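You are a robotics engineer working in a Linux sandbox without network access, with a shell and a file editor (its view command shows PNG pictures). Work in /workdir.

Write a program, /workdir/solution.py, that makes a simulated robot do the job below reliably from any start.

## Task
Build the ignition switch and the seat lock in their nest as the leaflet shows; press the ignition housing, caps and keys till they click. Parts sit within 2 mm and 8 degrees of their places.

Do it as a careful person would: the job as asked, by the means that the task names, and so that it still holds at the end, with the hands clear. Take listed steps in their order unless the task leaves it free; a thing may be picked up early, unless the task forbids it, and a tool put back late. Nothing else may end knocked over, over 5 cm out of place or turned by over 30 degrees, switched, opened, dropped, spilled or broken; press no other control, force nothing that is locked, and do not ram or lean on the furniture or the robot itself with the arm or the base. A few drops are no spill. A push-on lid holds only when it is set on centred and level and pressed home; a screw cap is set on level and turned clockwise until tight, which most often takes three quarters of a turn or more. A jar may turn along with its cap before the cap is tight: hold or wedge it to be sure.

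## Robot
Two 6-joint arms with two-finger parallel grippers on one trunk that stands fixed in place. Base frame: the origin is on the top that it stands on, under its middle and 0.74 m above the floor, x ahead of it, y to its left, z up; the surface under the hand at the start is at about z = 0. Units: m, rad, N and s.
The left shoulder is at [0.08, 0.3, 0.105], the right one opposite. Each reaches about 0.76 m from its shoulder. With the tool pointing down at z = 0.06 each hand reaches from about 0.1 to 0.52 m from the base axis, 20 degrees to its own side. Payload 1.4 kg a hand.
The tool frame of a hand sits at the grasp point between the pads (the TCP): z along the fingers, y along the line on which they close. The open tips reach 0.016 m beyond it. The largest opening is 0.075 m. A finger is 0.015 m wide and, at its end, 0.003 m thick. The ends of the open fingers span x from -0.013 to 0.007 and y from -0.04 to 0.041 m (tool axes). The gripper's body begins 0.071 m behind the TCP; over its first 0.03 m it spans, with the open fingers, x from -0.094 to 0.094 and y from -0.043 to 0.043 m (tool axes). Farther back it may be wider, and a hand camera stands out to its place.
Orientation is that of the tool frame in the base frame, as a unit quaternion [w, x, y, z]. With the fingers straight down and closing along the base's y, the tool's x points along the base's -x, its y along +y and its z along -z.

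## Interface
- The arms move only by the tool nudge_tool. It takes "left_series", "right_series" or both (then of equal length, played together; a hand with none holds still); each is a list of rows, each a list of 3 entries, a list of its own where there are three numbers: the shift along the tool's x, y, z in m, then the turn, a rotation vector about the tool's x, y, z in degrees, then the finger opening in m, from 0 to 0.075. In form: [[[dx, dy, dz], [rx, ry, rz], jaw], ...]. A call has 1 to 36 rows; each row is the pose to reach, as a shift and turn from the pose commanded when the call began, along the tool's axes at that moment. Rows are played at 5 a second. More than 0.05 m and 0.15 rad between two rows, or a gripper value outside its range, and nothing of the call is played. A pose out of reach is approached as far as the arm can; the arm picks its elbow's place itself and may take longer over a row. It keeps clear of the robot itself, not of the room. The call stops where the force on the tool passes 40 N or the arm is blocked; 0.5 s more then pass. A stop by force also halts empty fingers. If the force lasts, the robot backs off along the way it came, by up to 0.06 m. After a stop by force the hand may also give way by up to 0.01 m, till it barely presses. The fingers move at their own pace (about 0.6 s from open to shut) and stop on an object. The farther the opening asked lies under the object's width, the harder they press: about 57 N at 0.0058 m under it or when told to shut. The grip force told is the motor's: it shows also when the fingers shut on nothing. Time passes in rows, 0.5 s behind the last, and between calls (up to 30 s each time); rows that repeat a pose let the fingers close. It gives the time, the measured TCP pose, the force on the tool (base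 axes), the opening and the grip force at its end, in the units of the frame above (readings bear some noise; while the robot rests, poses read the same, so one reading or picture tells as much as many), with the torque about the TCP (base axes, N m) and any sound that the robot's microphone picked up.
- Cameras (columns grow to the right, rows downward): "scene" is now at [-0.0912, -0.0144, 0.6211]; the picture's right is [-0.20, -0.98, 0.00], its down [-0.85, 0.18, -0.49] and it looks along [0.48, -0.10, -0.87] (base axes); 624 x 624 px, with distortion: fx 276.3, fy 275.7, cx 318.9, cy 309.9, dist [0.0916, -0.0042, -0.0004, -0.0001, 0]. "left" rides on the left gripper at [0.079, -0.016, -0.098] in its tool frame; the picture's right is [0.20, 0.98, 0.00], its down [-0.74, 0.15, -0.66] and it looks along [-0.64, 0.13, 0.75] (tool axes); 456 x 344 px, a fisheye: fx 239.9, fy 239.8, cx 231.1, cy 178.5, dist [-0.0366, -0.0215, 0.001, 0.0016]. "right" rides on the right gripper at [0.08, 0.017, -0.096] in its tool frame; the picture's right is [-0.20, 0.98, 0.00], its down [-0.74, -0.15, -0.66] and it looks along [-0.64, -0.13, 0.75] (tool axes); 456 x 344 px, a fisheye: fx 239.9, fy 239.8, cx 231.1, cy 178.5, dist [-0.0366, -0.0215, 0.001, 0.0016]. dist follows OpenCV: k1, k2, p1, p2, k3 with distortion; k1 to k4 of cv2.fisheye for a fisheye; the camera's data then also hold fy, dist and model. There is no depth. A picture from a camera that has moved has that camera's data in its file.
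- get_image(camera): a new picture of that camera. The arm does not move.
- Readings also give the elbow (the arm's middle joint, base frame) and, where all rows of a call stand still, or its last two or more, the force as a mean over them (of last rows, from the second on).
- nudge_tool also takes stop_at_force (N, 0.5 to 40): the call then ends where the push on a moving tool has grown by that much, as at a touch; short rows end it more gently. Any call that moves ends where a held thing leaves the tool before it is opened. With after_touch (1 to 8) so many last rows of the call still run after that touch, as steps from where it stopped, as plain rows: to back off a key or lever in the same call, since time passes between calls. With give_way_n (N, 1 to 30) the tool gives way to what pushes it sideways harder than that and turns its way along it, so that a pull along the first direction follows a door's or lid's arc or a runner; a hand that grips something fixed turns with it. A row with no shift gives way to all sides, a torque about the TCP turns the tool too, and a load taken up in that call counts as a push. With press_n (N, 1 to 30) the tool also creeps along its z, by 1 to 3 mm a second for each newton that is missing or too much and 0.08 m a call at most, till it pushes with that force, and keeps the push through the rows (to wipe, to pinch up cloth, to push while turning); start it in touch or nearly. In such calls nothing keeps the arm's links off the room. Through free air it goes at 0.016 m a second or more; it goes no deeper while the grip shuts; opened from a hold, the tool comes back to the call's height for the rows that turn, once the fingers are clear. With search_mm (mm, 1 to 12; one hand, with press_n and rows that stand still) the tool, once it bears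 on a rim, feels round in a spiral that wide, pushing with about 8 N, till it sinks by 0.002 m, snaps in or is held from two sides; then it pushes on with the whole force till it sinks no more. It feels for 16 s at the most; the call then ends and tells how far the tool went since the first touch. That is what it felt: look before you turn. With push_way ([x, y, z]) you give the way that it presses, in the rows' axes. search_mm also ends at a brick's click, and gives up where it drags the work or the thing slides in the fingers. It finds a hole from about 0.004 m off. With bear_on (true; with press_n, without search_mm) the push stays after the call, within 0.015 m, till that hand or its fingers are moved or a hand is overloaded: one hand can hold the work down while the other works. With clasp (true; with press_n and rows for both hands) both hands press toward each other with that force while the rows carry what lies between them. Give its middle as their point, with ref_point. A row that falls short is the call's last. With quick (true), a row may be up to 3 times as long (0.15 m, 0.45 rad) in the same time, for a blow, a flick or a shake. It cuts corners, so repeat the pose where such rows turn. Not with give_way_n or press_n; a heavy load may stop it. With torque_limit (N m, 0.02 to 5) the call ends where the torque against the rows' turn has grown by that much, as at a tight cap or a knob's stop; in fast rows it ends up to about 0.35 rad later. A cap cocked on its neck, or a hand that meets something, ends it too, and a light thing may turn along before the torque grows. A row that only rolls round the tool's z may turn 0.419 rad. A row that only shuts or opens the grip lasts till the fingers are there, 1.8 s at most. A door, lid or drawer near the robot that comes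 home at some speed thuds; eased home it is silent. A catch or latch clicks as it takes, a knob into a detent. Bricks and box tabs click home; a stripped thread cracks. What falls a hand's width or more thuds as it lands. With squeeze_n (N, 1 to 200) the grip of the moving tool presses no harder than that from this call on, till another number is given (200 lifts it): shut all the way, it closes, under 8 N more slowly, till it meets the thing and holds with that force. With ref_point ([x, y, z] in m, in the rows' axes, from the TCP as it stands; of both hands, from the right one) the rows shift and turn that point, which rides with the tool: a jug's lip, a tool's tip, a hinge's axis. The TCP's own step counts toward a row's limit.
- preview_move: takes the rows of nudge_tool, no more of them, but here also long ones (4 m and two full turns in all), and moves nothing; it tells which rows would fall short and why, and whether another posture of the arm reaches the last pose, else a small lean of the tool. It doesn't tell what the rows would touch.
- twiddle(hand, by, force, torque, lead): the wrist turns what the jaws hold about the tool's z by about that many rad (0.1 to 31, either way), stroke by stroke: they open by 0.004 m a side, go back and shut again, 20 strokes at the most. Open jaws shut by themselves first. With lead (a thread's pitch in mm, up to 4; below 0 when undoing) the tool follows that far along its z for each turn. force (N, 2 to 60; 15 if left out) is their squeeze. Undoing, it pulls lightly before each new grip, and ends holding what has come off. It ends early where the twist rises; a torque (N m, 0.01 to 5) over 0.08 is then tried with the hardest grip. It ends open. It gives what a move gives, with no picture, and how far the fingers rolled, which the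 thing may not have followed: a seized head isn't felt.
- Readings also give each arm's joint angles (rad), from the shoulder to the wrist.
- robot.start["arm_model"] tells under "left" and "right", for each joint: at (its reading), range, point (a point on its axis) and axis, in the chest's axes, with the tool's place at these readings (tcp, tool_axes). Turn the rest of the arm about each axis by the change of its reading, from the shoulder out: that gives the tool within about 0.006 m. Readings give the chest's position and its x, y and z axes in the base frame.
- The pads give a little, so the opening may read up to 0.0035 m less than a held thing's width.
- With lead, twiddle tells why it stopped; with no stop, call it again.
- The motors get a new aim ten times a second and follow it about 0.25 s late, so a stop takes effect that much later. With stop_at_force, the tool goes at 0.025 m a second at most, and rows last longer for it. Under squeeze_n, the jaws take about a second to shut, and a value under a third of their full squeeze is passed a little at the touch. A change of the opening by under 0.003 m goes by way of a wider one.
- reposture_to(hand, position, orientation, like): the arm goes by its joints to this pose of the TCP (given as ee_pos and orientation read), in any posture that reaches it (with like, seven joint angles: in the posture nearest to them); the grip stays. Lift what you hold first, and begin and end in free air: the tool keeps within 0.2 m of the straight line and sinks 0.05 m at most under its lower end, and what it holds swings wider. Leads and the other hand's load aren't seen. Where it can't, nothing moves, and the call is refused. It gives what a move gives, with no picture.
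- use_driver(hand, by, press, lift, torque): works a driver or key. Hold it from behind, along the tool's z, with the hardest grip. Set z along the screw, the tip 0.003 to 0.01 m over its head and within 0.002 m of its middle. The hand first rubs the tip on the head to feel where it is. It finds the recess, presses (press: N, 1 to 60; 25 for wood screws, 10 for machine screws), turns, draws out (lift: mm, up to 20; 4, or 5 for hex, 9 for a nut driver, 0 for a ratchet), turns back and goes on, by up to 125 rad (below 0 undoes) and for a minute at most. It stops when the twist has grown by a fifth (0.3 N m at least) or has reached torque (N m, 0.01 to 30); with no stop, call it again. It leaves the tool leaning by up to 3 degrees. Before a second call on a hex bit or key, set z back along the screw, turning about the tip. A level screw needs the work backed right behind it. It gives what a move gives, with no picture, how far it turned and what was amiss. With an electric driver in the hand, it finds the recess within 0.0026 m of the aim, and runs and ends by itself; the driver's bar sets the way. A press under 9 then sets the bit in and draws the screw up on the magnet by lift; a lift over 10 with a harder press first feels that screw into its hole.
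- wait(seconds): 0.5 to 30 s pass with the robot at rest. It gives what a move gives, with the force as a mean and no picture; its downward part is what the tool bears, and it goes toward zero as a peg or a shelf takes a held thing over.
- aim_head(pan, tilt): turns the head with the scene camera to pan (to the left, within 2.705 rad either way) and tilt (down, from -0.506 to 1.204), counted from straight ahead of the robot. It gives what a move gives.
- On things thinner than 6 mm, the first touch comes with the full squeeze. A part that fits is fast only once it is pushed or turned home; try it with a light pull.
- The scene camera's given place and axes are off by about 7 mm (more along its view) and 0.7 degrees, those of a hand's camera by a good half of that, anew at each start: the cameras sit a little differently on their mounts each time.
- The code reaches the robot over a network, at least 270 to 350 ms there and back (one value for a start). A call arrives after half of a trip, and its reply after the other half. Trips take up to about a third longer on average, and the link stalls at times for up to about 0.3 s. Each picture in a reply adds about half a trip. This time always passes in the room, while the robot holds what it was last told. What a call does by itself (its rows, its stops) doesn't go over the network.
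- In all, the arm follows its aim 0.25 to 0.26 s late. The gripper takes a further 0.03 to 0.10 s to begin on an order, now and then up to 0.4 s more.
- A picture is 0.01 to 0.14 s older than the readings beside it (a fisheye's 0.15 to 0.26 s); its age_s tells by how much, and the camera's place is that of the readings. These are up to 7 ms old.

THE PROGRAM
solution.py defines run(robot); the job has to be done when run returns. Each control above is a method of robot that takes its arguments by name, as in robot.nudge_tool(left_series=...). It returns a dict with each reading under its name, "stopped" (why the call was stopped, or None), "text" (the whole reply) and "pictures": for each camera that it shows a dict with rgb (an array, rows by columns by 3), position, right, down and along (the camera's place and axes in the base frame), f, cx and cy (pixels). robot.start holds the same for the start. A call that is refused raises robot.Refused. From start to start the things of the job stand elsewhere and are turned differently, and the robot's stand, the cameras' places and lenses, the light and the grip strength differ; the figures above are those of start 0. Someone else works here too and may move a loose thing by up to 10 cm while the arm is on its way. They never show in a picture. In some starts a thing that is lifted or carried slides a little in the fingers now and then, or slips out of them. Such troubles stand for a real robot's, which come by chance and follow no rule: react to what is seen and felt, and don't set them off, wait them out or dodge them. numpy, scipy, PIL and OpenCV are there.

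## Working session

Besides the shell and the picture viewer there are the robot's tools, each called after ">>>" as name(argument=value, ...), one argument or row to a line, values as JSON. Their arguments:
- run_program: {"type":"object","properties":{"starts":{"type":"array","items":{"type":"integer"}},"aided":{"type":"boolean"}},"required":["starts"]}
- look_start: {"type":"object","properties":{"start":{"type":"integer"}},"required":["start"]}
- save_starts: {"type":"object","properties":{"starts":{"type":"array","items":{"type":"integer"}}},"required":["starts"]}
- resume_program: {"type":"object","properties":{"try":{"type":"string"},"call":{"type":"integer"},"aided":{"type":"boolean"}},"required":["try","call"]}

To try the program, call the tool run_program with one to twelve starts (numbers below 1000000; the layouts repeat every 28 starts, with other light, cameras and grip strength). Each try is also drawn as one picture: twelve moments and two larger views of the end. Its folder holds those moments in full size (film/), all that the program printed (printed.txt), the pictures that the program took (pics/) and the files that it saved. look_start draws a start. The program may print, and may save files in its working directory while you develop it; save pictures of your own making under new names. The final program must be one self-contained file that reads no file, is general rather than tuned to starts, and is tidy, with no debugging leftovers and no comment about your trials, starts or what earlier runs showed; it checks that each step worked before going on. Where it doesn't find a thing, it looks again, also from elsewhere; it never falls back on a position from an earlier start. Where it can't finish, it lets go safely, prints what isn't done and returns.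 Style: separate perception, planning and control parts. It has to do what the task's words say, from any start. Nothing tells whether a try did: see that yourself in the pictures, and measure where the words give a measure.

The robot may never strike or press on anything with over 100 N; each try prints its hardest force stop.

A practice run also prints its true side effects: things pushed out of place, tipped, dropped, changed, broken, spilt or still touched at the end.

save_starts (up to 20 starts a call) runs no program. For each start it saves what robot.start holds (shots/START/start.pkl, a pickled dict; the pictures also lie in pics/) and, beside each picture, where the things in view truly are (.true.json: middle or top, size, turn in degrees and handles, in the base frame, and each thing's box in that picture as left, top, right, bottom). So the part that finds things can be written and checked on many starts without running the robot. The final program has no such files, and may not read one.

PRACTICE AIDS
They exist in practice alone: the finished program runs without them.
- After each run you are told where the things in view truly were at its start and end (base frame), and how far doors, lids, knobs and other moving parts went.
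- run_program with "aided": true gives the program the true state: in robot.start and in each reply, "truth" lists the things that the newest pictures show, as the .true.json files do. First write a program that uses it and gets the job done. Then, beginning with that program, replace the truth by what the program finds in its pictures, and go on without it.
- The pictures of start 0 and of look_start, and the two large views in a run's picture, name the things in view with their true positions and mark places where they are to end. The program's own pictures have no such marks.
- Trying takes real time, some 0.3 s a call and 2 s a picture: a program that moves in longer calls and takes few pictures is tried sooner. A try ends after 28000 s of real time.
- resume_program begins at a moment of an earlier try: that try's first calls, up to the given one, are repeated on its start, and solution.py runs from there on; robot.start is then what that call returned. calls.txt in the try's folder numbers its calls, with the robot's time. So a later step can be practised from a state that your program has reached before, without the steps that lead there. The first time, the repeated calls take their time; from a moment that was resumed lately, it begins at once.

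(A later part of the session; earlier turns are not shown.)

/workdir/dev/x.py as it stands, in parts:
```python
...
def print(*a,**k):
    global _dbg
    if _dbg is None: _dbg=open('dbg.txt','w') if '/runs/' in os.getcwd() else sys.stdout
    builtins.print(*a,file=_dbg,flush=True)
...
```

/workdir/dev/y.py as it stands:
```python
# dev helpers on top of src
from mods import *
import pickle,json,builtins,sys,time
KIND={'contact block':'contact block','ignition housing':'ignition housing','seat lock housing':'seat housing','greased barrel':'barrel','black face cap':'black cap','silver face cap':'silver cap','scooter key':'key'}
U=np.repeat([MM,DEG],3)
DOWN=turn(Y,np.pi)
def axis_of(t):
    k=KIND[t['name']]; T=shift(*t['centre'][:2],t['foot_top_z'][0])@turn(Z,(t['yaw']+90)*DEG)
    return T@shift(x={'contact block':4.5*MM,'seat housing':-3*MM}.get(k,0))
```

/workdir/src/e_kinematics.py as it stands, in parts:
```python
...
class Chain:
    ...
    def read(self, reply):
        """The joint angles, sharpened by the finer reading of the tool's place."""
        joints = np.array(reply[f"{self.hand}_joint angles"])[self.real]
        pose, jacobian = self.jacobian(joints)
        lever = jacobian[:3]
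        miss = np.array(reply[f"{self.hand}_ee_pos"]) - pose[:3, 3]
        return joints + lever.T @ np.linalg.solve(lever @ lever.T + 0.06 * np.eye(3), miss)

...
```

```bash
cd /workdir; sed -n 1,674p src/g_bench.py | awk 'NR>=195'
```

```text
        low, high = cv2.erode(usual[..., 2:], near), cv2.dilate(usual[..., 2:], near)
        off_hue = np.abs(seen[..., 3] - np.clip(seen[..., 3], low[..., 1], high[..., 1]))
        marks = seen[..., 4] - 3 * high[..., 2] - 0.5 * (high - low)[..., 0]
        strange = np.clip(off_hue / 0.15 - 0.2, 0, 1) + np.clip(marks / 0.08, 0, 1)
        self.strange = blur(strange * patch.valid, 5) / (blur(patch.valid, 5) + 1e-3)

    def cells(self, points):
        return (self.view.pixels(points) - self.patch.low) / self.STEP

    def strangeness(self, points):
        """How strange the view is at each point of a grid; not a number where that is hidden."""
        cells = self.cells(points)
        shown = sample(self.patch.valid, cells) > 0.5
        shown &= sample(self.depth, cells) > np.linalg.norm(points - self.view.eye, axis=2)
        return np.where(shown, sample(self.strange, cells), np.nan)

    def agreement(self, shape, pose, moves, softness):
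        """How much of the residual the shape would account for if moved by so many cells, and its own energy."""
        cells, slack = self.cells(apply(pose, shape.corners)), int(min(np.abs(moves).max(), 30)) + 1
        low = np.clip(cells.min(0) - 6, 0, np.subtract(self.depth.shape[::-1], 2)).astype(int)
        window = tuple(slice(a, max(b, a + 2)) for a, b in zip(low[::-1], cells.max(0).astype(int)[::-1] + 7))
        depth, face, tones = shape.render(pose, self.view.eye, self.patch.rays[window])
        shown = (face >= 0) & (depth < self.depth[window] + 3 * MM * softness)
        expected = blur((tones - blur(self.usual[window], softness)) * shown[..., None], 0.85)
        expected -= blur(expected, 4)
        padded = cv2.copyMakeBorder(self.residual, *[slack] * 4, cv2.BORDER_CONSTANT)
        around = padded[tuple(slice(side.start, side.stop + 2 * slack) for side in window)]
        return sample(cv2.matchTemplate(around, expected, cv2.TM_CCORR), moves[None] + slack)[0], (expected ** 2).sum()


def strange_points(discrepancies, points):
    """The few points of a grid that look strangest in several views."""
    seen = np.array([each.strangeness(points) for each in discrepancies])
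    count = np.isfinite(seen).sum(0)
    score = np.exp(np.nansum(np.log(seen + 0.01), axis=0) / np.maximum(count, 1)) * (count > 1) * np.sqrt(count)
    for _ in range(4):
        point = points.reshape(-1, 3)[score.argmax()]
        score[np.linalg.norm((points - point) * (1, 1, 0.5), axis=2) < 20 * MM] = 0
        yield point


def tumbled(kind, point):
    """Poses in all attitudes round a point."""
    middle = shift(*-SHAPES[kind].centre)
    return [frame(origin=point) @ turn(Z, k * 2 * np.pi / count) @ turn(Y, tilt * DEG) @ roll @ middle
            for tilt, count in ((0, 1), (25, 6), (55, 12), (90, 16), (125, 10), (155, 6), (180, 1))
            for k in range(count) for roll in rolls_of(kind)[::2 if tilt in (0, 180) or kind == "key" else 3]]


def slid_jointly(discrepancies, shape, poses, reach):
    """The poses, each shifted by up to the reach to where it accounts best for the discrepancies; the best last."""
    shifts, point = np.mgrid[-8:9, -8:9, -12:13:2].reshape(3, -1).T * reach / 8, apply(poses[0], shape.centre)
    moves = [each.cells(point + shifts) - each.cells(point) for each in discrepancies]
    matches = []
    for pose in poses:
        shared, energy = map(sum, zip(*(each.agreement(shape, pose, move, 0.3 * reach / MM)
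                                        for each, move in zip(discrepancies, moves))))
        matches.append(Match(shared.max() / np.sqrt(energy + 1), frame(origin=shifts[shared.argmax()]) @ pose))
    return sorted(matches, key=score_of)


def fit_jointly(fitters, shape, pose, rounds):
    """The nearest pose that suits all the fitters, and their credit for it."""
    damping = np.linalg.inv(covariance_about(shift(*shape.centre), spreads(3, 3, 3, 10, 10, 10), np.eye(4)))
    for _ in range(rounds):
        matrix, vector = damping, 0
        for fitter in fitters:
            fitter.explain(shape, pose)
            more, pull = fitter.normal_equations(fitter.slopes(pose))
            matrix, vector = matrix + more, vector + pull
        pose = pose @ twist(np.linalg.solve(matrix, vector))
    return Match(sum(fitter.credit(shape, pose) for fitter in fitters), pose)


def has_room(shape, pose, bodies):
    """Whether no corner of the shape lies deep in the table or in one of the bodies."""
    probes = apply(pose, shape.corners) + np.vstack([np.eye(3), -np.eye(3)])[:, None] * 2 * MM
    sunk = [body.shape.contains(apply(inverse(body.pose), probes.reshape(-1, 3))).reshape(6, -1) for body in bodies]
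    return not np.any([probes[..., 2] < 0, *sunk], axis=0).all(0).any()


def refine_starts(views, kind, starts, bodies):
    """The best match that any of the starting poses leads to, and its likeness."""
    shape, matches = SHAPES[kind], [Match(0, pose) for pose in starts]
    corners = np.vstack([apply(pose, shape.corners) for pose in starts])
    for step, keep in ((1.5, 3), (1.1, 2), (0.8, 1)):
        fitters = [Fitter(Patch(view, corners, 5 * step, step, view.fingers), bodies) for view in views]
        matches = sorted((fit_jointly(fitters, shape, match.pose, 4) for match in matches),
                         key=lambda match: match.score * (2 + has_room(shape, match.pose, bodies)))
        matches = [max((fit_jointly(fitters, shape, match.pose @ roll, 0) for roll in rolls_of(kind)), key=score_of)
                   for match in matches[-keep:]]
    best = fit_jointly(fitters, shape, matches[0].pose, 4)
    return best, sum(fitter.explained for fitter in fitters) / sum(fitter.bare for fitter in fitters)


def search_round(views, kind, spot, bodies, likely):
    """The best match for a part round a spot, in the likely poses or wherever things look strange; or None."""
    offsets = np.moveaxis(np.mgrid[-102:103:3, -102:103:3, 6:76:3], 0, -1) * MM
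    points, shape = offsets.reshape(len(offsets), -1, 3) + (*spot, 0), SHAPES[kind]
    discrepancies = [Discrepancy(view, grown(points[::17, ::29].reshape(-1, 3), 25 * MM), bodies) for view in views]

    def best_of(poses, count):
        matches = sorted((slid_jointly(discrepancies, shape, [pose], 3 * MM)[0] for pose in poses), key=score_of)
        return [match.pose for match in matches[-count:]]

    groups = [best_of(likely, 4)]
    for point in strange_points(discrepancies, points):
        rough = slid_jointly(discrepancies, shape, tumbled(kind, point), 12 * MM)
        groups.append(best_of([match.pose for match in rough[-20:]], 4))
    found = [refine_starts(views, kind, starts, bodies) for starts in groups if starts]
    least = 0.4 if kind == "silver cap" else 0.6
    return max((match for match, likeness in found if likeness > least and has_room(shape, match.pose, bodies)),
               key=score_of, default=None)


# ======================================================================== perception: the bench

class Part:
    """A loose thing with its match for each kind: in the open, or hemmed in, perhaps by a fixture that is a landmark."""

    def __init__(self, matches, hemmed=False, fixture=None):
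        self.matches, self.hemmed, self.fixture = matches, hemmed, fixture
        self.kind = max(matches, key=lambda kind: matches[kind].score)

    @property
    def pose(self):
        return self.matches[self.kind].pose

    @pose.setter
    def pose(self, pose):
        self.matches[self.kind] = self.matches[self.kind]._replace(pose=pose)

    @property
    def score(self):
        return self.matches[self.kind].score

    @property
    def body(self):
        return Body(SHAPES[self.kind], self.pose)

    @property
    def spot(self):
        return apply(self.pose, self.body.shape.middle)[:2]


class Bench:
    """What stands where."""

    KEY_SLOTS = [shift(y=y * MM, z=5.7 * MM) for y in (-21, 21)]
    LEAST_SCORE, SURE_SCORE = 0.42, 0.54

    def __init__(self, calibration):
        self.calibration = calibration
        self.fixtures = {"nest": Body(SHAPES["nest"], np.eye(4))}
        self.landmarks = {"nest": calibration.add_landmark(np.eye(4), np.full(6, 1e-6))}
        self.edges = np.zeros((2, 2))
        self.cartons = []
        self.built, self.parts = [], []
        self.stock = dict(STOCK)
        self.dropped = set()                # kinds that may lie in any attitude
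        self.spots, self.blanks = [], []    # odd spots yet to be examined, and those that were no part
        self.last_seen = np.zeros(2)        # where a part last went missing
        self.suspects = []                  # spots at which it may lie among other things
        self.before = None                  # the last overview from the scene camera
        self.grid = Grid(Overview.CELL)
        self.swept = np.zeros(self.grid.size, np.uint8)     # how well each cell was searched: 1 from afar, 2 closely

    # ---- what is known

    def bodies(self, but=None):
        return list(self.fixtures.values()) + self.built + [part.body for part in self.parts if part is not but]

    def near(self, pose, but=None):
        return [body for body in self.bodies(but)
                if flat_gap(apply(body.pose, body.shape.corners), pose[:2, 3]) < 0.09]

    def hulls(self, but=None):
        return hulls_of(self.bodies(but)) + self.cartons

    def assigned(self):
        """The parts that best make up what is still to be built in."""
        wanted = [kind for kind, count in self.stock.items() for _ in range(count)]
        scores = np.zeros((len(self.parts), len(wanted)))
        for row, part in zip(scores, self.parts):
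            least = max(self.LEAST_SCORE, max(match.score for match in part.matches.values()) - 0.12)
            row[:] = [part.matches[kind].score if kind in part.matches else 0 for kind in wanted]
            row[row < least] = 0
        pairs = [(i, j) for i, j in zip(*linear_sum_assignment(-scores)) if scores[i, j]]
        for i, j in pairs:
            self.parts[i].kind = wanted[j]
        return [self.parts[i] for i, _ in pairs]

    def complete(self):
        """Whether all parts are surely known."""
        return sum(part.score > self.SURE_SCORE for part in self.assigned()) == sum(self.stock.values())

    def next_spot(self, start):
        """The odd spot to go to from here, or None if there is no need; those beside known things come last."""
        if self.complete():
            self.parts = [part for part in self.parts if part.score > self.SURE_SCORE]
            self.spots.clear()
        hulls = self.hulls()

        def remoteness(spot):
            room = min(flat_gap(hull, spot) for hull in hulls)
            return np.linalg.norm(spot - start) + (room < 30 * MM) + (spot[0] > 0.22)
        return min(self.spots, key=remoteness, default=None)

    def parts_of(self, kind):
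        return [part for part in self.assigned() if part.kind == kind]

    def add_part(self, kind, pose, fixture):
        self.parts.append(Part({kind: Match(1, pose)}, True, fixture))

    def add_built(self, kind, pose):
        self.built.append(Body(SHAPES[kind], pose))
        self.stock[kind] -= 1

    def expect(self, kind, spot):
        """Notes that a part should have come to rest about here, in whatever attitude."""
        self.dropped.add(kind)
        self.blanks.clear()
        gap = min(flat_gap(hull, spot) for hull in hulls_of(self.fixtures.values()))
        self.last_seen, self.suspects = spot, [spot] * bool(gap < 40 * MM)
        self.spots += [spot] * bool(gap > 20 * MM)

    def forget(self, part):
        """Leaves it to the next look what there is in a part's place."""
        self.parts.remove(part)
        self.last_seen = part.spot
        (self.suspects if part.hemmed else self.spots).append(part.spot)

    def dismiss(self, spot):
        self.spots = [other for other in self.spots if other is not spot]
        self.blanks.append(spot)

    def start_afresh(self):
        """Keeps only what is sure."""
        self.parts = [part for part in self.assigned() if part.score > self.SURE_SCORE]
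        self.blanks.clear()
        self.swept[:] = 0

    def unswept_spot(self, start, level):
        """The nearest spot on the mat that has not been searched to this level, or None; it then counts as searched."""
        grid, left = self.grid, np.zeros_like(self.swept)
        grid.fill(left, np.array(list(product(*(self.edges + [[0.04], [-0.04]]).T))), 1)
        for hull in [grown(hull, 12 * MM) for hull in self.hulls()] + mounting(self.calibration):
            grid.fill(left, hull, 0)
        room = cv2.distanceTransform(left * (self.swept < level), cv2.DIST_L2, 5) * grid.cell
        spots, rooms = grid.place(np.argwhere(room > 12 * MM)), room[room > 12 * MM]
        if not len(spots):
            return None
        spot = spots[np.argmin(np.linalg.norm(spots - start, axis=1) - 3 * np.minimum(rooms, 0.06))]
        grid.fill(self.swept, grown([(*spot, 0)], 35 * MM), 2)
        return spot

    def landmark_near(self, spot, reach):
        """The name of the nearest landmark within reach of a spot, or None."""
        gaps = {name: min(flat_gap(hull, spot) for hull in hulls_of([self.fixtures[name]])) for name in self.landmarks}
        return min((name for name in gaps if gaps[name] < reach), key=gaps.get, default=None)

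    def suspect_everything(self, hint):
        """Has the hint and all landmarks searched from several sides."""
        self.suspects += [hint] + [self.fixtures[name].pose[:2, 3] for name in self.landmarks]

    def next_suspect(self):
        """The next spot to be searched from several sides, or None; those close to it go with it."""
        known = [part.spot for part in self.parts if part.score > self.SURE_SCORE]
        open_ones = [spot for spot in self.suspects if all(np.linalg.norm(spot - other) > 12 * MM for other in known)]
        self.suspects = [spot for spot in open_ones if np.linalg.norm(spot - open_ones[0]) > 60 * MM]
        return open_ones[0] if open_ones else None

    # ---- from the scene camera

    @staticmethod
    def find_fixture(overview, name, known):
        match = overview.fixture(name, known)
        if match.score < 0.5:
            return None
        pose = along_ray(overview.view, SHAPES[name], match.pose)
        pose = fit_pose(overview.view, SHAPES[name], pose, spreads(10, 10, 0.5, 0.1, 0.1, 6), across=(40, 80)).pose
        return shift(*pose[:2, 3]) @ turn(Z, heading(pose[:, 0]))

    @classmethod
    def find_nest(cls, view):
        overview = Overview(view, middle=(0.3, 0))
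        leaflet = overview.crop(overview.mat_edges()).leaflet()
        return cls.find_fixture(overview, "nest", hulls_of([Body(SHAPES["leaflet"], leaflet.pose)]))

    def survey(self, view):
        overview = Overview(view)
        edges = overview.mat_edges()
        self.edges = np.array([np.minimum(self.edges[0], edges[0]), np.maximum(self.edges[1], edges[1])])
        leaflet = overview.crop(self.edges).leaflet()
        if leaflet.score > 0.6:
            self.fixtures["leaflet"] = Body(SHAPES["leaflet"], leaflet.pose)
        self.cartons = overview.cartons()
        for name, looks, slots in (("barrel stand", "barrel stand", []), ("key holder", "full key holder", self.KEY_SLOTS)):
            pose = None if name in self.fixtures else self.find_fixture(overview, looks, self.hulls())
            if pose is not None:
                self.fixtures[name] = Body(SHAPES[name], pose)
                self.landmarks[name] = self.calibration.add_landmark(pose, spreads(8, 8, 0.3, 0.1, 0.1, 4))
                for slot in slots:
                    self.add_part("key", pose @ slot, name)
        self.spots = [spot for spot in self.spots if not overview.has_seen(spot)]
        self.note_spots(view, np.zeros(2), 1.0)
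        before, self.before = self.before, Overview(view, level=10 * MM).crop(self.edges)
        if before and np.allclose(before.view.pose, view.pose, atol=1e-3):
            fresh = self.before.fresh_spots(before, [grown(hull, 8 * MM) for hull in hulls_of(self.built)])
            self.suspects = sorted(fresh[:4], key=lambda spot: np.linalg.norm(spot - self.last_seen))

    # ---- from the hand cameras: things on the mat

    def note_spots(self, view, middle, radius):
        overview = Overview(view, level=10 * MM).crop(self.edges + [[0.03], [-0.03]])
        free = overview.open_ground([grown(hull, 8 * MM) for hull in self.hulls()])
        searched = (free > 0) & (np.linalg.norm(overview.points[..., :2] - middle, axis=2) < radius)
        self.swept[searched] = np.maximum(self.swept[searched], 2 if view.fingers else 1)
        for spot in overview.odd_spots(free):
            apart = [np.linalg.norm(spot - other) for other in self.spots + self.blanks]
            if np.linalg.norm(spot - middle) < radius and min(apart, default=1) > 30 * MM:
                self.spots.append(spot)

    def in_clear_view(self, view, spot):
        room = Body(Shape([Cone(BLACK, 0, 30, 25)]), shift(*spot))
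        return (np.linalg.norm(view.eye - room.pose[:3, 3]) < 0.3 and view.shows(room.pose[:3, 3], 50) and
                Patch(view, apply(room.pose, room.shape.corners), 0, 2, view.fingers + self.bodies()).valid.mean() > 0.85)

    def examine(self, view, spot):
        """Settles what lies at a spot; the part, if it is one."""
        candidates = [(kind, way) for kind, count in self.stock.items() if count
                      for way in attitudes(kind, kind in self.dropped)]
        matches = classify(view, spot, candidates, view.fingers + self.bodies()) if candidates else {}
        if max((match.score for match in matches.values()), default=0) < self.LEAST_SCORE:
            self.dismiss(spot)
            return None
        part = Part(matches)
        self.spots = [other for other in self.spots if other is not spot and np.linalg.norm(other - part.spot) > 30 * MM]
        self.parts.append(part)
        return part

    def look_round(self, view, spot):
        """Examines the odd spots in clear view: all round if a part is missing, else near the spot."""
        self.note_spots(view, spot, 0.1 if self.complete() else 0.16)
        for other in list(self.spots):
            if any(other is left for left in self.spots) and self.in_clear_view(view, other):
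                self.examine(view, other)

    @staticmethod
    def is_grazing(view, part):
        """Whether the view is too flat to tell how far away a part rests."""
        return unit(view.eye - part.pose[:3, 3])[2] < 0.6

    def review(self, view, part):
        """Takes a second look at a part, which may have been moved, and round it; the part as it is now."""
        if part.hemmed or self.is_grazing(view, part):
            again = part if self.pinpoint(view, part) else None
        else:
            self.forget(part)
            again = self.examine(view, self.spots[-1])
            if again and np.linalg.norm(again.spot - part.spot) < 10 * MM:
                for kind in again.matches.keys() & part.matches.keys():
                    score = 0.6 * again.matches[kind].score + 0.4 * part.matches[kind].score
                    again.matches[kind] = again.matches[kind]._replace(score=score)
        self.look_round(view, part.spot)
        return again

    def pinpoint(self, view, part):
        """Refines a part's pose from close by; forgets the part if it is not there."""
        kind, others = part.kind, self.near(part.pose, but=part)
        if part.fixture:
            self.sight_fixture(view, part.fixture)
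            fit = fit_part(view, kind, part.pose, part.pose, spreads(0.6, 0.6, 0.6, 1, 1, 3), view.fingers, others)
        else:
            hiding, backdrop = (view.fingers, others) if part.hemmed else (view.fingers + others, ())
            pose = best_match(view, SHAPES[kind], [part.pose], 8, hiding, across=60).pose
            if part.hemmed or self.is_grazing(view, part):
                pivot = pose @ shift(*SHAPES[kind].middle)
                fit = fit_part(view, kind, pose, pivot, spreads(1.5, 1.5, 1.5, 2, 2, 3), hiding, backdrop)
            else:
                fit = fit_on_mat(view, kind, pose, hiding, (40, 80))
        if fit.likeness < (0.2 if kind == "silver cap" else 0.4):
            self.forget(part)
            return False
        if part.fixture != "key holder":
            part.pose = fit.pose
        return True

    def locate(self, views, kind, spot, likely):
        """Looks for a part round a spot that several views show, among the things that stand there."""
        if kind == "key" and "key holder" in self.fixtures:
            likely = likely + [self.fixtures["key holder"].pose @ slot for slot in self.KEY_SLOTS]
        views = [self.calibration.place(view) for view in views]
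        likely = [pose for pose in likely if np.linalg.norm(pose[:2, 3] - spot) < 0.1]
        match = search_round(views, kind, spot, self.bodies(), likely)
        if match:
            self.add_part(kind, match.pose, self.landmark_near(match.pose[:2, 3], 50 * MM))
            self.suspects.clear()

    # ---- from the hand cameras: the calibration

    def sight_fingers(self, view):
        """Learns how the camera sits on the hand, from the wide open fingers."""
        view = copy(view)
        view.pose, view.valid = self.calibration.mount(view.stance.hand), view.valid.copy()
        view.valid[215:] = 0
        shape = finger_shape(view.opening)
        start = best_match(view, shape, [np.eye(4)], 15, across=80).pose
        fit = fit_pose(view, shape, np.eye(4), spreads(4, 4, 4, 0.3, 0.3, 0.3), start=start, across=(60, 130, 260))
        if fit.likeness > 0.45:
            covariance = 4 * np.linalg.inv(fit.information + 1e3 * np.eye(6)) + np.diag(spreads(.3, .3, .3, .2, .2, .2) ** 2)
            self.calibration.add_sighting(view.stance, None, inverse(view.pose) @ fit.pose, covariance)

    def sight_fixture(self, view, name, hiding=()):
        """Sharpens the calibration, and with it the view's pose, by a fixture; whether it was made out."""
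        (shape, pose), number = self.fixtures[name], self.landmarks[name]
        self.calibration.place(view)
        doubt = self.calibration.doubt(view.stance, number)
        hiding = [*view.fingers, *hiding]
        others = [body for body in self.near(pose) if body.shape is not shape]
        start, across = pose, (80, 160)
        if np.diag(doubt)[:3].max() > (1.5 * MM) ** 2:
            poses = [pose @ turn(Z, yaw * DEG) for yaw in (-4, 0, 4)]
            start, across = best_match(view, shape, poses, 45, hiding + others, across=50).pose, (40, 80, 160)
        hiding += [Body(body.shape, start @ inverse(pose) @ body.pose) for body in others]
        spread = 9 * doubt + np.diag(spreads(1, 1, 1, 0.6, 0.6, 0.6) ** 2)
        fit = fit_pose(view, shape, pose, spread, hiding, start=start, across=across)
        if fit.likeness < 0.48:
            return False
        covariance = 4 * np.linalg.inv(fit.information + 100 * np.eye(6)) + np.diag(spreads(.05, .05, .05, .03, .03, .03) ** 2)
        self.calibration.add_sighting(view.stance, number, inverse(view.pose) @ fit.pose, covariance)
        self.calibration.place(view)
        self.fixtures[name] = Body(shape, self.calibration.landmark(number))
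        for part in self.parts:
            if part.fixture == name:
                part.pose = self.fixtures[name].pose @ inverse(pose) @ part.pose
        return True

    # ---- from the hand cameras: a part on its way

    def fit_held(self, view, kind, held, spread, start=None):
        pose, hiding = view.tool @ held, view.fingers * (kind != "key")
        spread = spread * (1, 1, 1, 1, 1, 0.1 if kind == "key" else 1)
        backdrop = self.near(pose) + view.fingers * (not hiding)
        return fit_part(view, kind, pose, view.tool @ PADS, spread, hiding, backdrop, start)

    def as_taken(self, view, load):
        """The load as it sits between the fingers before it is lifted."""
        held = inverse(view.tool) @ self.fit_held(view, load.kind, load.held, spreads(2, 0.5, 0.7, 0.7, 1.2, 6)).pose
        return load._replace(taken=held, held=held)

    def in_hand(self, view, load):
        """The load as it is now seen to sit in the hand: much as it was taken, unless it has slid."""
        kind, shape, pads = load.kind, SHAPES[load.kind], view.tool @ PADS
        taken = view.tool @ load.taken

        def moved(fit):
            return np.linalg.norm(np.subtract(*(view.pixels(apply(pose, shape.middle)) for pose in (fit.pose, taken))))

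        steady = self.fit_held(view, kind, load.taken, spreads(1, 0.4, 0.7, 0.5, 1.2, 5), view.tool @ load.held)
        narrower = view.opening < load.opening - MM
        start = steady.pose if moved(steady) > 3 else None
        if narrower or steady.likeness < 0.45:
            guesses = [shift(z=-drop * MM) @ pads @ turn(Y, angle * DEG) @ inverse(pads) @ taken
                       for drop in np.arange(-6, 25, 1.5) for angle in (-10, 0, 10)]
            judge = judge_among(view, [Body(shape, pose) for pose in guesses], view.fingers * (kind != "key"),
                                self.near(taken) + view.fingers * (kind == "key"))
            guess = max(guesses + [steady.pose], key=partial(judge.gain, shape))
            if narrower or judge.gain(shape, guess) > 1.5 * judge.gain(shape, steady.pose):
                start = guess
        if start is None:
            return load._replace(held=inverse(view.tool) @ steady.pose)
        held = inverse(view.tool) @ self.fit_held(view, kind, load.taken, spreads(1.5, 0.5, 10, 0.7, 6, 6), start).pose
        return load._replace(opening=view.opening, taken=held, held=held)

    def in_nest(self, view, kind, pose):
        """The fit of a part that was let go at this pose in the nest."""
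        shape = SHAPES[kind]
        self.sight_fixture(view, "nest", [Body(shape, pose)])
        return fit_part(view, kind, pose, pose, spreads(0.4, 0.4, 2.5, 1, 1, 8), view.fingers, self.near(pose))
```

```bash
cd /workdir/dev; cat snaps.py | head -40; sed -n 1,24p ../runs/021_start1010/dbg.txt | cut -c1-170; cat > g4.py <<'E'
from snaps import *
import cv2
L=rec.read('021_start1010')
ims=[]
for n in (184,226,231):
    for k in range(n,n+3):
        if L[k][0]=='get_image':
            p=list(L[k][2]['pictures'].values())[0]; ims.append(p['rgb']); print(k,L[k][1],p['position']); break
cv2.imwrite('/tmp/a.png',np.hstack(ims)[...,::-1])
E
python g4.py
```

```text
from y import *
import rec,cam,glob,os
from geom import overlay
class _U(pickle.Unpickler):
    def find_class(s,m,n):
        if n=='Load': return _L
        return super().find_class(m,n)
class _L(Load):
    def __new__(c,*a): return Load(*a) if len(a)==len(Load._fields) else Load(*a[:3],a[2]-2*MM,*a[3:])
def snaps(run,names=None):
    L=rec.read(run)
    off=0
    with open(f'/workdir/runs/{run}/snap.pk','rb') as f:
        while True:
            try: name,bench,m,args,truth,nest=_U(f).load()
            except Exception: return
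            if names and name not in names: continue
            v=View(L[m['n']-off][2]['pictures'][m['stance'].hand]); v.__dict__.update(m); bench.calibration.place(v); v.run=run
            v.truth=[(KIND[t['name']],nest@axis_of(t),t['tilt'],apply(nest,np.array(t['centre']))) for t in (truth or []) if t['name'] in KIND]
            yield name,bench,v,args
def runs(pat): return sorted(os.path.basename(r) for r in glob.glob('/workdir/runs/'+pat) if os.path.exists(r+'/snap.pk'))
def show_fit(v,shape,pose,hiding,backdrop,across=80,size=230):
    step=max(.6,v.size_of(Body(shape,pose))/across); f=Fitter(Patch(v,apply(pose,shape.corners),7*step,step,hiding),backdrop); f.explain(shape,pose)
    R=np.zeros_like(f.actual); R[f.used]=f.residual; M=np.zeros_like(R); M[f.used]=f.actual[f.used]-f.residual
    g=lambda a:cv2.resize(np.clip(128+a[...,0]*500,0,255).astype(np.uint8),(size*a.shape[1]//max(a.shape),size*a.shape[0]//max(a.shape)),interpolation=cv2.INTER_NEAREST)
    pad=lambda a:np.dstack([np.pad(a,((0,size-a.shape[0]),(0,size-a.shape[1])))]*3)
    return [overlay(v,shape,pose,size)]+[pad(g(a)) for a in (f.actual,M,R)],f.explained/f.bare
def locs(pat):
    "recorded fixture searches: run, bench, views, kind, name, likely, truth"
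    for run in runs(pat):
        L=None
        for _,b,v0,(metas,kind,name,likely) in snaps(run,['locate']):
            L=L or rec.read(run); V=[]
            for m in metas:
                v=View(L[m['n']][2]['pictures'][m['stance'].hand]); v.__dict__.update(m); b.calibration.place(v); V.append(v)
            for n,(s,p) in list(b.fixtures.items()): b.fixtures[n]=Body(SHAPES[n],p)
            b.built=[Body(SHAPES[st.kind],x.pose) for st,x in zip(STEPS,b.built)]
            T=[t for t in v0.truth if t[0]==kind]; T=min(T,key=lambda t:np.linalg.norm(t[3][:2]-(b.fixtures[name].pose[:2,3] if isinstance(name,str) else name))) if T else None
            yield run,b,V,kind,name,likely,T
survey ['nest', 'leaflet', 'barrel stand', 'key holder'] 0 [[-132, -30], [35, -115], [25, 155], [-75, 135], [135, -188], [142, 52], [-192, 60]]
survey ['nest', 'leaflet', 'barrel stand', 'key holder'] 2 [[-192, 60], [-132, -30], [32, -113], [25, 155], [-75, 135], [142, 52], [135, -188], [332, -370]]
  sight nest True 0.89 [1.3 2.6 2.3 1.7 0.4 0.6]
  sight nest True 0.88 [-1.  -1.1 -0.5 -0.3  0.4 -0.1]
  sight nest True 0.85 [-0.3  0.8  1.2  0.2 -0.7 -0.1]
  sight nest True 0.88 [-0.7  1.4 -0.   0.  -0.1  0. ]
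  sight nest True 0.89 [-1.2  1.7 -0.1  0.4  0.3  0.2]
  sight nest True 0.91 [ 2.2 -9.7 -2.4 -1.7  0.4 -0.5]
  sight nest True 0.87 [ 0.8  0.3  1.  -0.2  0.5  0.2]
  sight nest True 0.86 [-0.8  1.3 -0.2  0.  -0.1  0.3]
  sight nest True 0.88 [-1.4 -0.9  0.5  0.   0.2  0.3]
  sight nest True 0.91 [-0.8 -2.1 -0.4 -0.4  0.4 -0.2]
== contact block call 24 77s
 look at [142.  52.] 77s
  examine #27 [142.  52.] d 115 barrel 0.88 igniti 0.55 contac 0.50 {err [ 2.5 -0.5  0.1] yaw 2 tilt 0/0}
 look at [ 25. 155.] 91s
  examine #29 [ 25. 155.] d 117 silver 0.70 contac 0.59 igniti 0.53 {err [1.4 0.2 0.4] yaw 3 tilt 0/0}
  examine #29 [-75. 135.] d 62 igniti 0.85 seat h 0.67 silver 0.45 {err [ 2.2 -0.2 -0.8] yaw -0 tilt 0/0}
 look at [-192.   60.] 98s
  examine #31 [-192.   60.] d 146 black  0.19 barrel 0.18 contac 0.12 BLANK
  examine #31 [-102.  -32.] d 208 contac 0.89 silver 0.76 barrel 0.68 {err [ 1.4  0.1 -0.4] yaw 3 tilt 0/0}
  examine #31 [-248.  178.] d 143 contac 0.44 barrel 0.37 silver 0.19 {IS barrel err [-11.   -0.5  -8.5] yaw -145 tilt 0/0}
 look at [ 135. -188.] 111s
  examine #34 [ 135. -188.] d 106 barrel 0.01 black  -0.01 contac -0.06 BLANK
184 {'camera': 'left'} [0.1462 0.1707 0.1569]
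226 {'camera': 'left'} [ 0.0404 -0.0321  0.1827]
232 {'camera': 'left'} [-0.0077  0.2474  0.1781]
```

View /tmp/a.png

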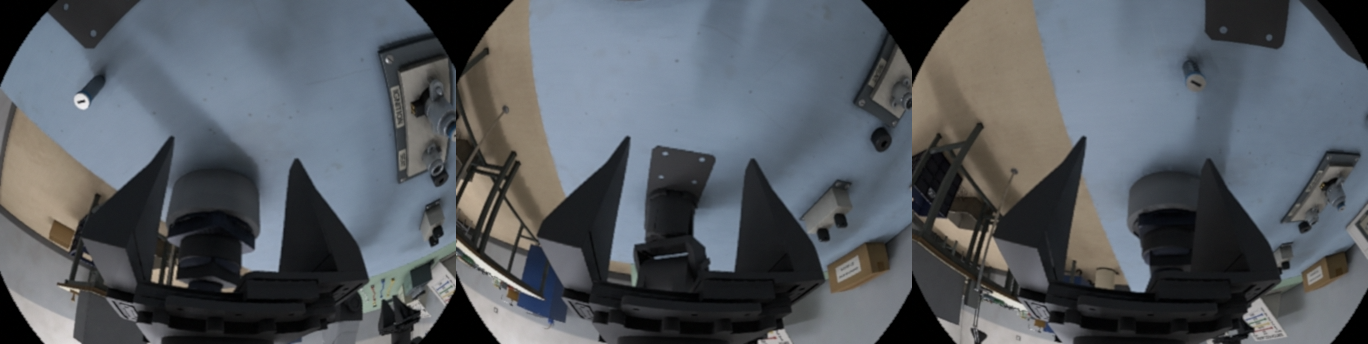

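```bash
cd /workdir; sed -n 1,150p src/g_bench.py; sed -n 24,70p runs/021_start1010/dbg.txt | cut -c1-150 | grep -v 'sight\|in hand'
```

```text
# ======================================================================== perception: the parts

STOCK = {"contact block": 1, "ignition housing": 1, "seat housing": 1, "barrel": 2,
         "black cap": 1, "silver cap": 1, "key": 2}
TURNED = ("barrel", "black cap", "silver cap")      # their outlines do not show how they are turned
ROUND = 24
SYMMETRY = {"contact block": 1, "ignition housing": 2, "seat housing": 1, "barrel": 2,
            "black cap": ROUND, "silver cap": ROUND, "key": 2}
PADS = shift(z=12 * MM)     # where the fingers' pads bear on a part, in the tool's frame


def spreads(*numbers):
    """Three shifts in millimetres and three turns in degrees."""
    return np.array(numbers) * np.repeat([MM, DEG], 3)


def lowest(shape, pose):
    return apply(pose, shape.corners)[:, 2].min()


def resting(shape, attitude, spot):
    """The pose in which the shape rests on the mat in this attitude, its middle over the spot."""
    pose = attitude @ shift(*-shape.middle)
    return shift(*spot, -lowest(shape, pose)) @ pose


def rolls_of(kind):
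    """The turns about a part's own axis that look different."""
    return [turn(Z, angle * DEG) for angle in range(0, 1 if kind in TURNED else 360 // SYMMETRY[kind], 30)]


@cache
def lying(kind):
    """The attitudes, apart from their headings, in which a part lies firmly on its side."""
    shape, order = SHAPES[kind], ROUND if kind in TURNED else SYMMETRY[kind]
    planes, centre = ConvexHull(shape.corners).equations, shape.centre
    heights = -planes @ np.append(centre, 1)
    feet = centre + planes[:, :3] * heights[:, None]
    firm = ((feet @ planes[:, :3].T + planes[:, 3]).max(1) < 0.02 * MM) & (np.abs(planes[:, 2]) < 0.9)
    found = []
    for k in sorted(np.flatnonzero(firm & (heights < heights[firm].min() + 4 * MM)), key=heights.__getitem__):
        tilt, roll = np.arccos(-planes[k, 2]), -heading(planes[k])
        if all(np.hypot(tilt - a, wrap(roll - b, 2 * np.pi / order)) > 20 * DEG for a, b in found):
            found.append((tilt, roll))
    return [turn(Y, tilt) @ turn(Z, roll) for tilt, roll in found]


def attitudes(kind, fallen):
    """The ways in which a part may rest: for each, the part at all its headings."""
    ways = [rolls_of(kind)] if kind != "key" else []
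    if fallen:
        ways += [[turn(Z, angle * DEG) @ attitude for angle in range(0, 360, 20)] for attitude in lying(kind)]
        if kind != "key":
            ways.append([roll @ turn(X, np.pi) for roll in rolls_of(kind)])
    return ways


def along_ray(view, shape, pose, height=0.0):
    """The pose moved toward the camera or away, till the shape's lowest point is at this height."""
    ray = apply(pose, shape.middle) - view.eye
    return frame(origin=ray * (height - lowest(shape, pose)) / min(ray[2], -1e-3)) @ pose


def set_down(view, shape, pose):
    """The pose brought onto the mat along the line of sight, and levelled if the part stands on an end."""
    if abs(pose[2, 2]) > 0.9:
        pose = twist_about(pose, np.append(np.zeros(3), np.cross(pose[:3, 2], Z) * np.sign(pose[2, 2])))
    return along_ray(view, shape, pose)


def covariance_about(pivot, spread, pose):
    """The covariance, in a pose's own axes, of shifts along the pivot's axes and turns about them."""
    carry = adjoint(inverse(pose) @ pivot)
    return carry * spread ** 2 @ carry.T


def keyway(view, pose):
    """The shift and the turn within a barrel's face that bring its dark slot to where it is seen, or None."""
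    cell, top = 0.3 * MM, SHAPES["barrel"].high
    if unit(apply(inverse(pose), view.eye) - top)[2] < 0.3:
        return None
    x, y = np.mgrid[-30:31, -30:31] * cell
    face = np.log(sample(view.rgb.mean(2), view.pixels(apply(pose, np.dstack([x, y, 0 * x + top[2]])))) + 8)
    x, y = x[12:-12, 12:-12], y[12:-12, 12:-12]
    disc = (np.hypot(x, y) < 5.3 * MM).astype(np.float32)
    best = Match(0.7, None)
    for angle in np.arange(-90, 90, 1.5) * DEG:
        along, across = x * np.cos(angle) + y * np.sin(angle), y * np.cos(angle) - x * np.sin(angle)
        slot = np.clip((np.abs(along) - 4 * MM) / (1.5 * MM), -0.5, 0.5) - 0.5
        slot *= 0.5 - np.clip((np.abs(across) - 1.1 * MM) / (1.5 * MM), -0.5, 0.5)
        scores = cv2.matchTemplate(face, slot.astype(np.float32), cv2.TM_CCOEFF_NORMED, mask=disc)
        _, score, _, where = cv2.minMaxLoc(np.nan_to_num(scores, posinf=0))
        if score > best.score:
            best = Match(score, shift(*(np.array(where[::-1]) - 12) * cell) @ turn(Z, angle))
    return best.pose


def fit_part(view, kind, pose, pivot, spread, hiding, backdrop=(), start=None, across=(40, 80)):
    """The fit of a part that may be shifted along the pivot's axes, and turned about them, by the spread."""
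    shape = SHAPES[kind]

    def fit(pose, start, across):
        covariance = covariance_about(pivot, spread, pose)
        if kind in TURNED:
            covariance[5] = covariance[:, 5] = 0
            covariance[5, 5] = 1e-8
        ray = shape.middle - apply(inverse(pose), view.eye)
        misfit = covariance_about(shift(*shape.middle), spreads(0, 0, 0, 1.5, 1.5, 1), np.eye(4))
        misfit[:3, :3] += np.outer(ray, ray) * 0.012 ** 2
        return fit_pose(view, shape, pose, covariance, hiding, backdrop, start, across, misfit)

    first = fit(pose, start, across)
    slot = keyway(view, first.pose) if kind == "barrel" else None
    return first if slot is None else fit(pose @ frame(slot[:3, :3]), first.pose @ slot, across[-1:])


def judge_among(view, bodies, hiding, backdrop=()):
    """A fitter on whose patch the gains of all these bodies can be compared."""
    step = max(0.7, view.size_of(bodies[0]) / 50)
    return Fitter(Patch(view, np.vstack(hulls_of(bodies)), 6 * step, step, hiding), backdrop)


def best_turned(view, kind, pose, hiding):
    """The pose turned about its own axis till its tab or its ears fit best.

    A lug that would face the camera has to show: where nothing does, it is behind the part.
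    """
    shape, toward = SHAPES[kind], unit((view.eye - pose[:3, 3]) * (1, 1, 0))
    poses = [pose @ turn(Z, angle * DEG) for angle in range(0, 360 // SYMMETRY[kind], 15)]
    judge = judge_among(view, [Body(shape, each) for each in poses], hiding)
    return max(poses, key=lambda each: judge.gain(shape, each) - 0.006 * (kind == "seat housing") * toward @ each[:3, 0])


def fit_on_mat(view, kind, pose, hiding, across):
    """The fit of a part that rests on the mat at about this pose."""
    standing = abs(pose[2, 2]) > 0.9
    spread = spreads(4, 4, 1.5, 0.5, 0.5, 15) if standing else spreads(4, 4, 1.5, 6, 6, 15)

    def fit(pose, across):
        pose = set_down(view, SHAPES[kind], pose)
        return fit_part(view, kind, pose, frame(origin=apply(pose, SHAPES[kind].middle)), spread, hiding, across=across)

    first = fit(pose, across)
    if first.likeness < 0.4 or kind in TURNED or not standing:
        return first
    return fit(best_turned(view, kind, first.pose, hiding), across[-1:])


  examine #34 [ 135. -188.] d 106 barrel 0.01 black  -0.01 contac -0.06 BLANK
 look at [ 172. -130.] 133s
  examine #36 [ 172. -130.] d 109 seat h 0.72 igniti 0.59 silver 0.48 {err [ 1.8 -0.3  0.6] yaw -1 tilt 0/0}
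 look at [  32. -113.] 138s
  examine #38 [  32. -113.] d 108 black  0.65 igniti 0.29 seat h 0.23 {err [ 2.3 -0.4 -0.3] yaw -7 tilt 0/0}
 look at [  70. -240.] 146s
  examine #40 [  70. -240.] d 118 black  0.17 igniti 0.01 seat h -0.01 BLANK
 look at [ 332. -370.] 152s
  examine #42 [ 332. -370.] d 175 contac 0.30 barrel 0.28 black  0.24 BLANK
  examine #44 [-119.  -37.] d 78 contac 0.95 silver 0.61 barrel 0.36 {err [ 0.4  1.5 -1. ] yaw 0 tilt 0/0}
 grip right cost 4.8 lean 0 > 0 STOPOVER 171s
  pinpoint #48 True 0.93 {err [ 0.5  1.2 -1.1] yaw -0 tilt 0/0}
  taken #51 open 37.5 0.92 [ 0.1 -1.1 -0.  -0.1 -0.   0.3] {err [ 0.8  1.1 -1.4] yaw 0 tilt 0/0}
 aligned [-0.1  0.1  2.4 -0.1 -0.2  0.2] 196s
  lowered True [ 0.1  0.2 -0.8 -0.   0.1  0. ]
 look at [ -50. -150.] 202s
  examine #62 [ -50. -150.] d 108 contac 0.95 silver 0.66 barrel 0.40 {err [ 0.6 -0.3 -0.9] yaw -0 tilt 0/0}
  examine #65 [ -51. -151.] d 86 contac 0.94 silver 0.65 barrel 0.36 {err [-0.1 -1.  -0.6] yaw -1 tilt 0/0}
 grip left cost 0.8 lean -0 > 0  226s
  pinpoint #69 True 0.93 {err [-1.1 -1.7 -0.5] yaw -1 tilt 0/0}
  taken #72 open 37.5 0.9 [0.4 1.7 0.  0.1 0.2 0.7] {err [-2.8 -2.1 -0.5] yaw -0 tilt 0/0}
 aligned [-0.1 -0.4  2.7  0.  -0.  -0.2] 261s
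  lowered True [ 0.8  0.9 -0.7  0.1 -0.   0. ]
 look at [ -1. 350.] 266s
  examine #86 [ -1. 350.] d 117 contac 0.94 silver 0.67 barrel 0.34 {err [ 3.3  1.  -0.8] yaw 0 tilt 0/0}
  examine #88 [ -3. 349.] d 85 contac 0.95 silver 0.65 barrel 0.40 {err [ 4.2  1.3 -0.9] yaw 0 tilt 0/0}
 grip left cost 0.4 lean 0 > 0  278s
  pinpoint #91 True 0.91 {err [ 4.7  1.2 -0.8] yaw 0 tilt 0/0}
  taken #94 open 37.9 0.88 [ 0.4 -0.9  0.1 -0.2  0.2 -0.1] {err [ 4.2  2.1 -1.2] yaw 0 tilt 0/0}
 aligned [-0.2 -0.3  8.5 -0.3 -0.1  0.4] 322s
  lowered True [ 0.4 -0.2 -0.5 -0.2  0.   0. ]
 inserted True [ 0.4 -0.2 -0.5 -0.2  0.   0. ] 326s
  in nest #111 0.92 vis 1.00 [ 0.4  0.2 -0.9 -0.   0.5 -0.2] {err [ 1.   0.2 -1.3] yaw -1 tilt 0/0}
```

```bash
cd /workdir; sed -n 150,185p src/g_bench.py; grep -n 'def best_match' -A32 src/d_vision.py; sed -n 44,54p runs/021_start1010/dbg.txt | cut -c1-150; python dev/q6.py 021_start1010 69 84
```

```text
def classify(view, spot, candidates, hiding):
    """For each kind, how well it matches what lies at a spot on the mat, and in which pose.

    The candidates are pairs of a kind and its attitudes.
    """
    pixel = np.linalg.norm(view.eye - (*spot, 0)) / view.focal[0]
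    fits = []
    for kind, way in candidates:
        shape = SHAPES[kind]
        match = best_match(view, shape, [resting(shape, attitude, spot) for attitude in way], 25 * MM / pixel, hiding)
        fits.append((kind, fit_on_mat(view, kind, match.pose, hiding, (30, 60))))
    step = max(0.7, MM / pixel)
    corners = np.vstack([apply(fit.pose, SHAPES[kind].corners) for kind, fit in fits])
    judge = Fitter(Patch(view, corners, 7 * step, step, hiding))
    matches = {}
    for kind, fit in fits:
        shape = SHAPES[kind]
        painted = best_match(view, shape, [fit.pose], 1.5, hiding, view.size_of(Body(shape, fit.pose)) / max(0.8, step))
        score = 0.4 * fit.likeness + 0.2 * painted.score + 0.4 * judge.gain(shape, fit.pose)
        score += 0.06 * (kind == "silver cap")      # it mirrors the room, which no model shows
        if fit.visible > 0.4 and score > matches.get(kind, Match(-1, None)).score:
            matches[kind] = Match(score, fit.pose)
    return matches


# ======================================================================== perception: a part fallen among other things

class Discrepancy:
    """What a view shows round some points that the known bodies do not account for."""

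    STEP = 1.4

    def __init__(self, view, points, bodies):
        self.view, self.patch = view, Patch(view, points, 0, self.STEP, view.fingers)
        patch, scene, near = self.patch, Fitter(self.patch, bodies), np.ones((5, 5))
103:def best_match(view, shape, poses, reach, hiding=(), across=28):
104-    """Slides a rendering of each pose over the view by up to reach pixels; the best one.
105-
106-    The score is 1 for a perfect likeness.  The pose is moved sideways as seen from the camera.
107-    """
108-    points = np.vstack([apply(pose, shape.corners) for pose in poses])
109-    step = max(0.8, view.size_of(Body(shape, poses[0])) / across)
110-    model = Patch(view, points, 5 * step, step)
111-    model.valid[:] = 1
112-    slack = int(np.ceil(reach / step))
113-    seen = Patch(view, points, (5 + slack) * step, step, hiding)
114-    actual = seen.detail(blur(seen.tones, 0.6), 4)
115-    if any(a < m for a, m in zip(actual.shape, model.tones.shape)):
116-        return Match(-1, poses[0])
117-    power = (actual ** 2).sum(2)
118-    best = Match(-1, poses[0])
119-    for pose in poses:
120-        _, face, tones = shape.render(pose, view.eye, model.rays)
121-        support = cv2.dilate((face >= 0).astype(np.float32), np.ones((5, 5)))
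122-        expected = model.detail(blur(tones, np.hypot(0.6, 0.8 / step)), 4) * support[..., None]
123-        energy = (expected ** 2).sum(2)
124-        shared, found, visible = (cv2.matchTemplate(a, b, cv2.TM_CCORR)
125-                                  for a, b in ((actual, expected), (power, support), (seen.valid, energy)))
126-        score = 2 * shared / (found + visible + 0.2 * (energy.sum() - visible) + 1e-6)
127-        _, top, _, where = cv2.minMaxLoc(score)
128-        if top > best.score:
129-            middle = apply(pose, shape.middle)
130-            ray = view.rays(view.pixels(middle) + seen.low - model.low + np.array(where) * step)
131-            moved = view.eye + ray * np.linalg.norm(middle - view.eye) - middle
132-            best = Match(top, frame(origin=moved) @ pose)
133-    return best
134-
135-
 grip left cost 0.8 lean -0 > 0  226s
  pinpoint #69 True 0.93 {err [-1.1 -1.7 -0.5] yaw -1 tilt 0/0}
  taken #72 open 37.5 0.9 [0.4 1.7 0.  0.1 0.2 0.7] {err [-2.8 -2.1 -0.5] yaw -0 tilt 0/0}
  in hand #75 0.88  [-0.   0.1  0.   0.  -0.   0. ] {err [ 5.1  1.6 -0.6] yaw 1 tilt 0/1} T [6.  4.1 9.3]
  in hand #79 0.88  [ 0.  -0.  -0.  -0.   0.  -0.1] {err [ 4.5  2.3 -1. ] yaw 1 tilt 0/1} T [6.4 3.3 8.9]
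  in hand #81 0.88  [-0.   0.   0.   0.  -0.   0.1] {err [ 4.3  2.3 -0.7] yaw 0 tilt 0/1} T [6.2 3.1 9.2]
 aligned [-0.1 -0.4  2.7  0.  -0.  -0.2] 261s
  lowered True [ 0.8  0.9 -0.7  0.1 -0.   0. ]
 look at [ -1. 350.] 266s
  examine #86 [ -1. 350.] d 117 contac 0.94 silver 0.67 barrel 0.34 {err [ 3.3  1.  -0.8] yaw 0 tilt 0/0}
  examine #88 [ -3. 349.] d 85 contac 0.95 silver 0.65 barrel 0.40 {err [ 4.2  1.3 -0.9] yaw 0 tilt 0/0}
021_start1010
  70 240s nudge 4 jaw 51.0 [ 198. -151.   23.] open 50.9 0.0 [1.4, -1.0, 0.9]  
  71 242s nudge 2 jaw 0.0 [ 198. -150.   23.] open 37.5 58.8 [0.4, -0.1, 0.3]  
  73 244s nudge 5 jaw 0.0 [ 200. -149.   62.] open 37.5 58.7 [-1.9, 3.1, -1.3]  
  74 252s nudge 27 jaw 0.0 [243. 348.  31.] open 37.5 58.8 [-0.3, 0.2, 1.1]  
  76 254s nudge 5 jaw 0.0 [243. 348.  19.] open 37.5 59.0 [1.4, 0.1, 0.2]  
  77 256s nudge 5 jaw 0.0 [244. 348.  20.] open 37.5 59.1 [0.6, -1.1, 0.3]  
  78 258s nudge 5 jaw 0.0 [242. 348.  20.] open 37.5 59.3 [-0.2, -0.6, 1.0]  
  80 261s nudge 5 jaw 0.0 [244. 349.  22.] open 37.5 58.7 [-0.3, -0.3, 0.7]  
  82 263s nudge 2 jaw 0.0 [243. 348.  18.] open 37.5 59.2 [0.6, 0.4, 3.4]  
  83 264s nudge 2 jaw 51.0 [244. 348.  18.] open 51.5 0.0 [-0.2, -0.4, 1.0]  
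  84 266s nudge 5 jaw 51.0 [244. 348.  64.] open 51.5 0.1 [-0.4, 0.8, -1.1]  
```

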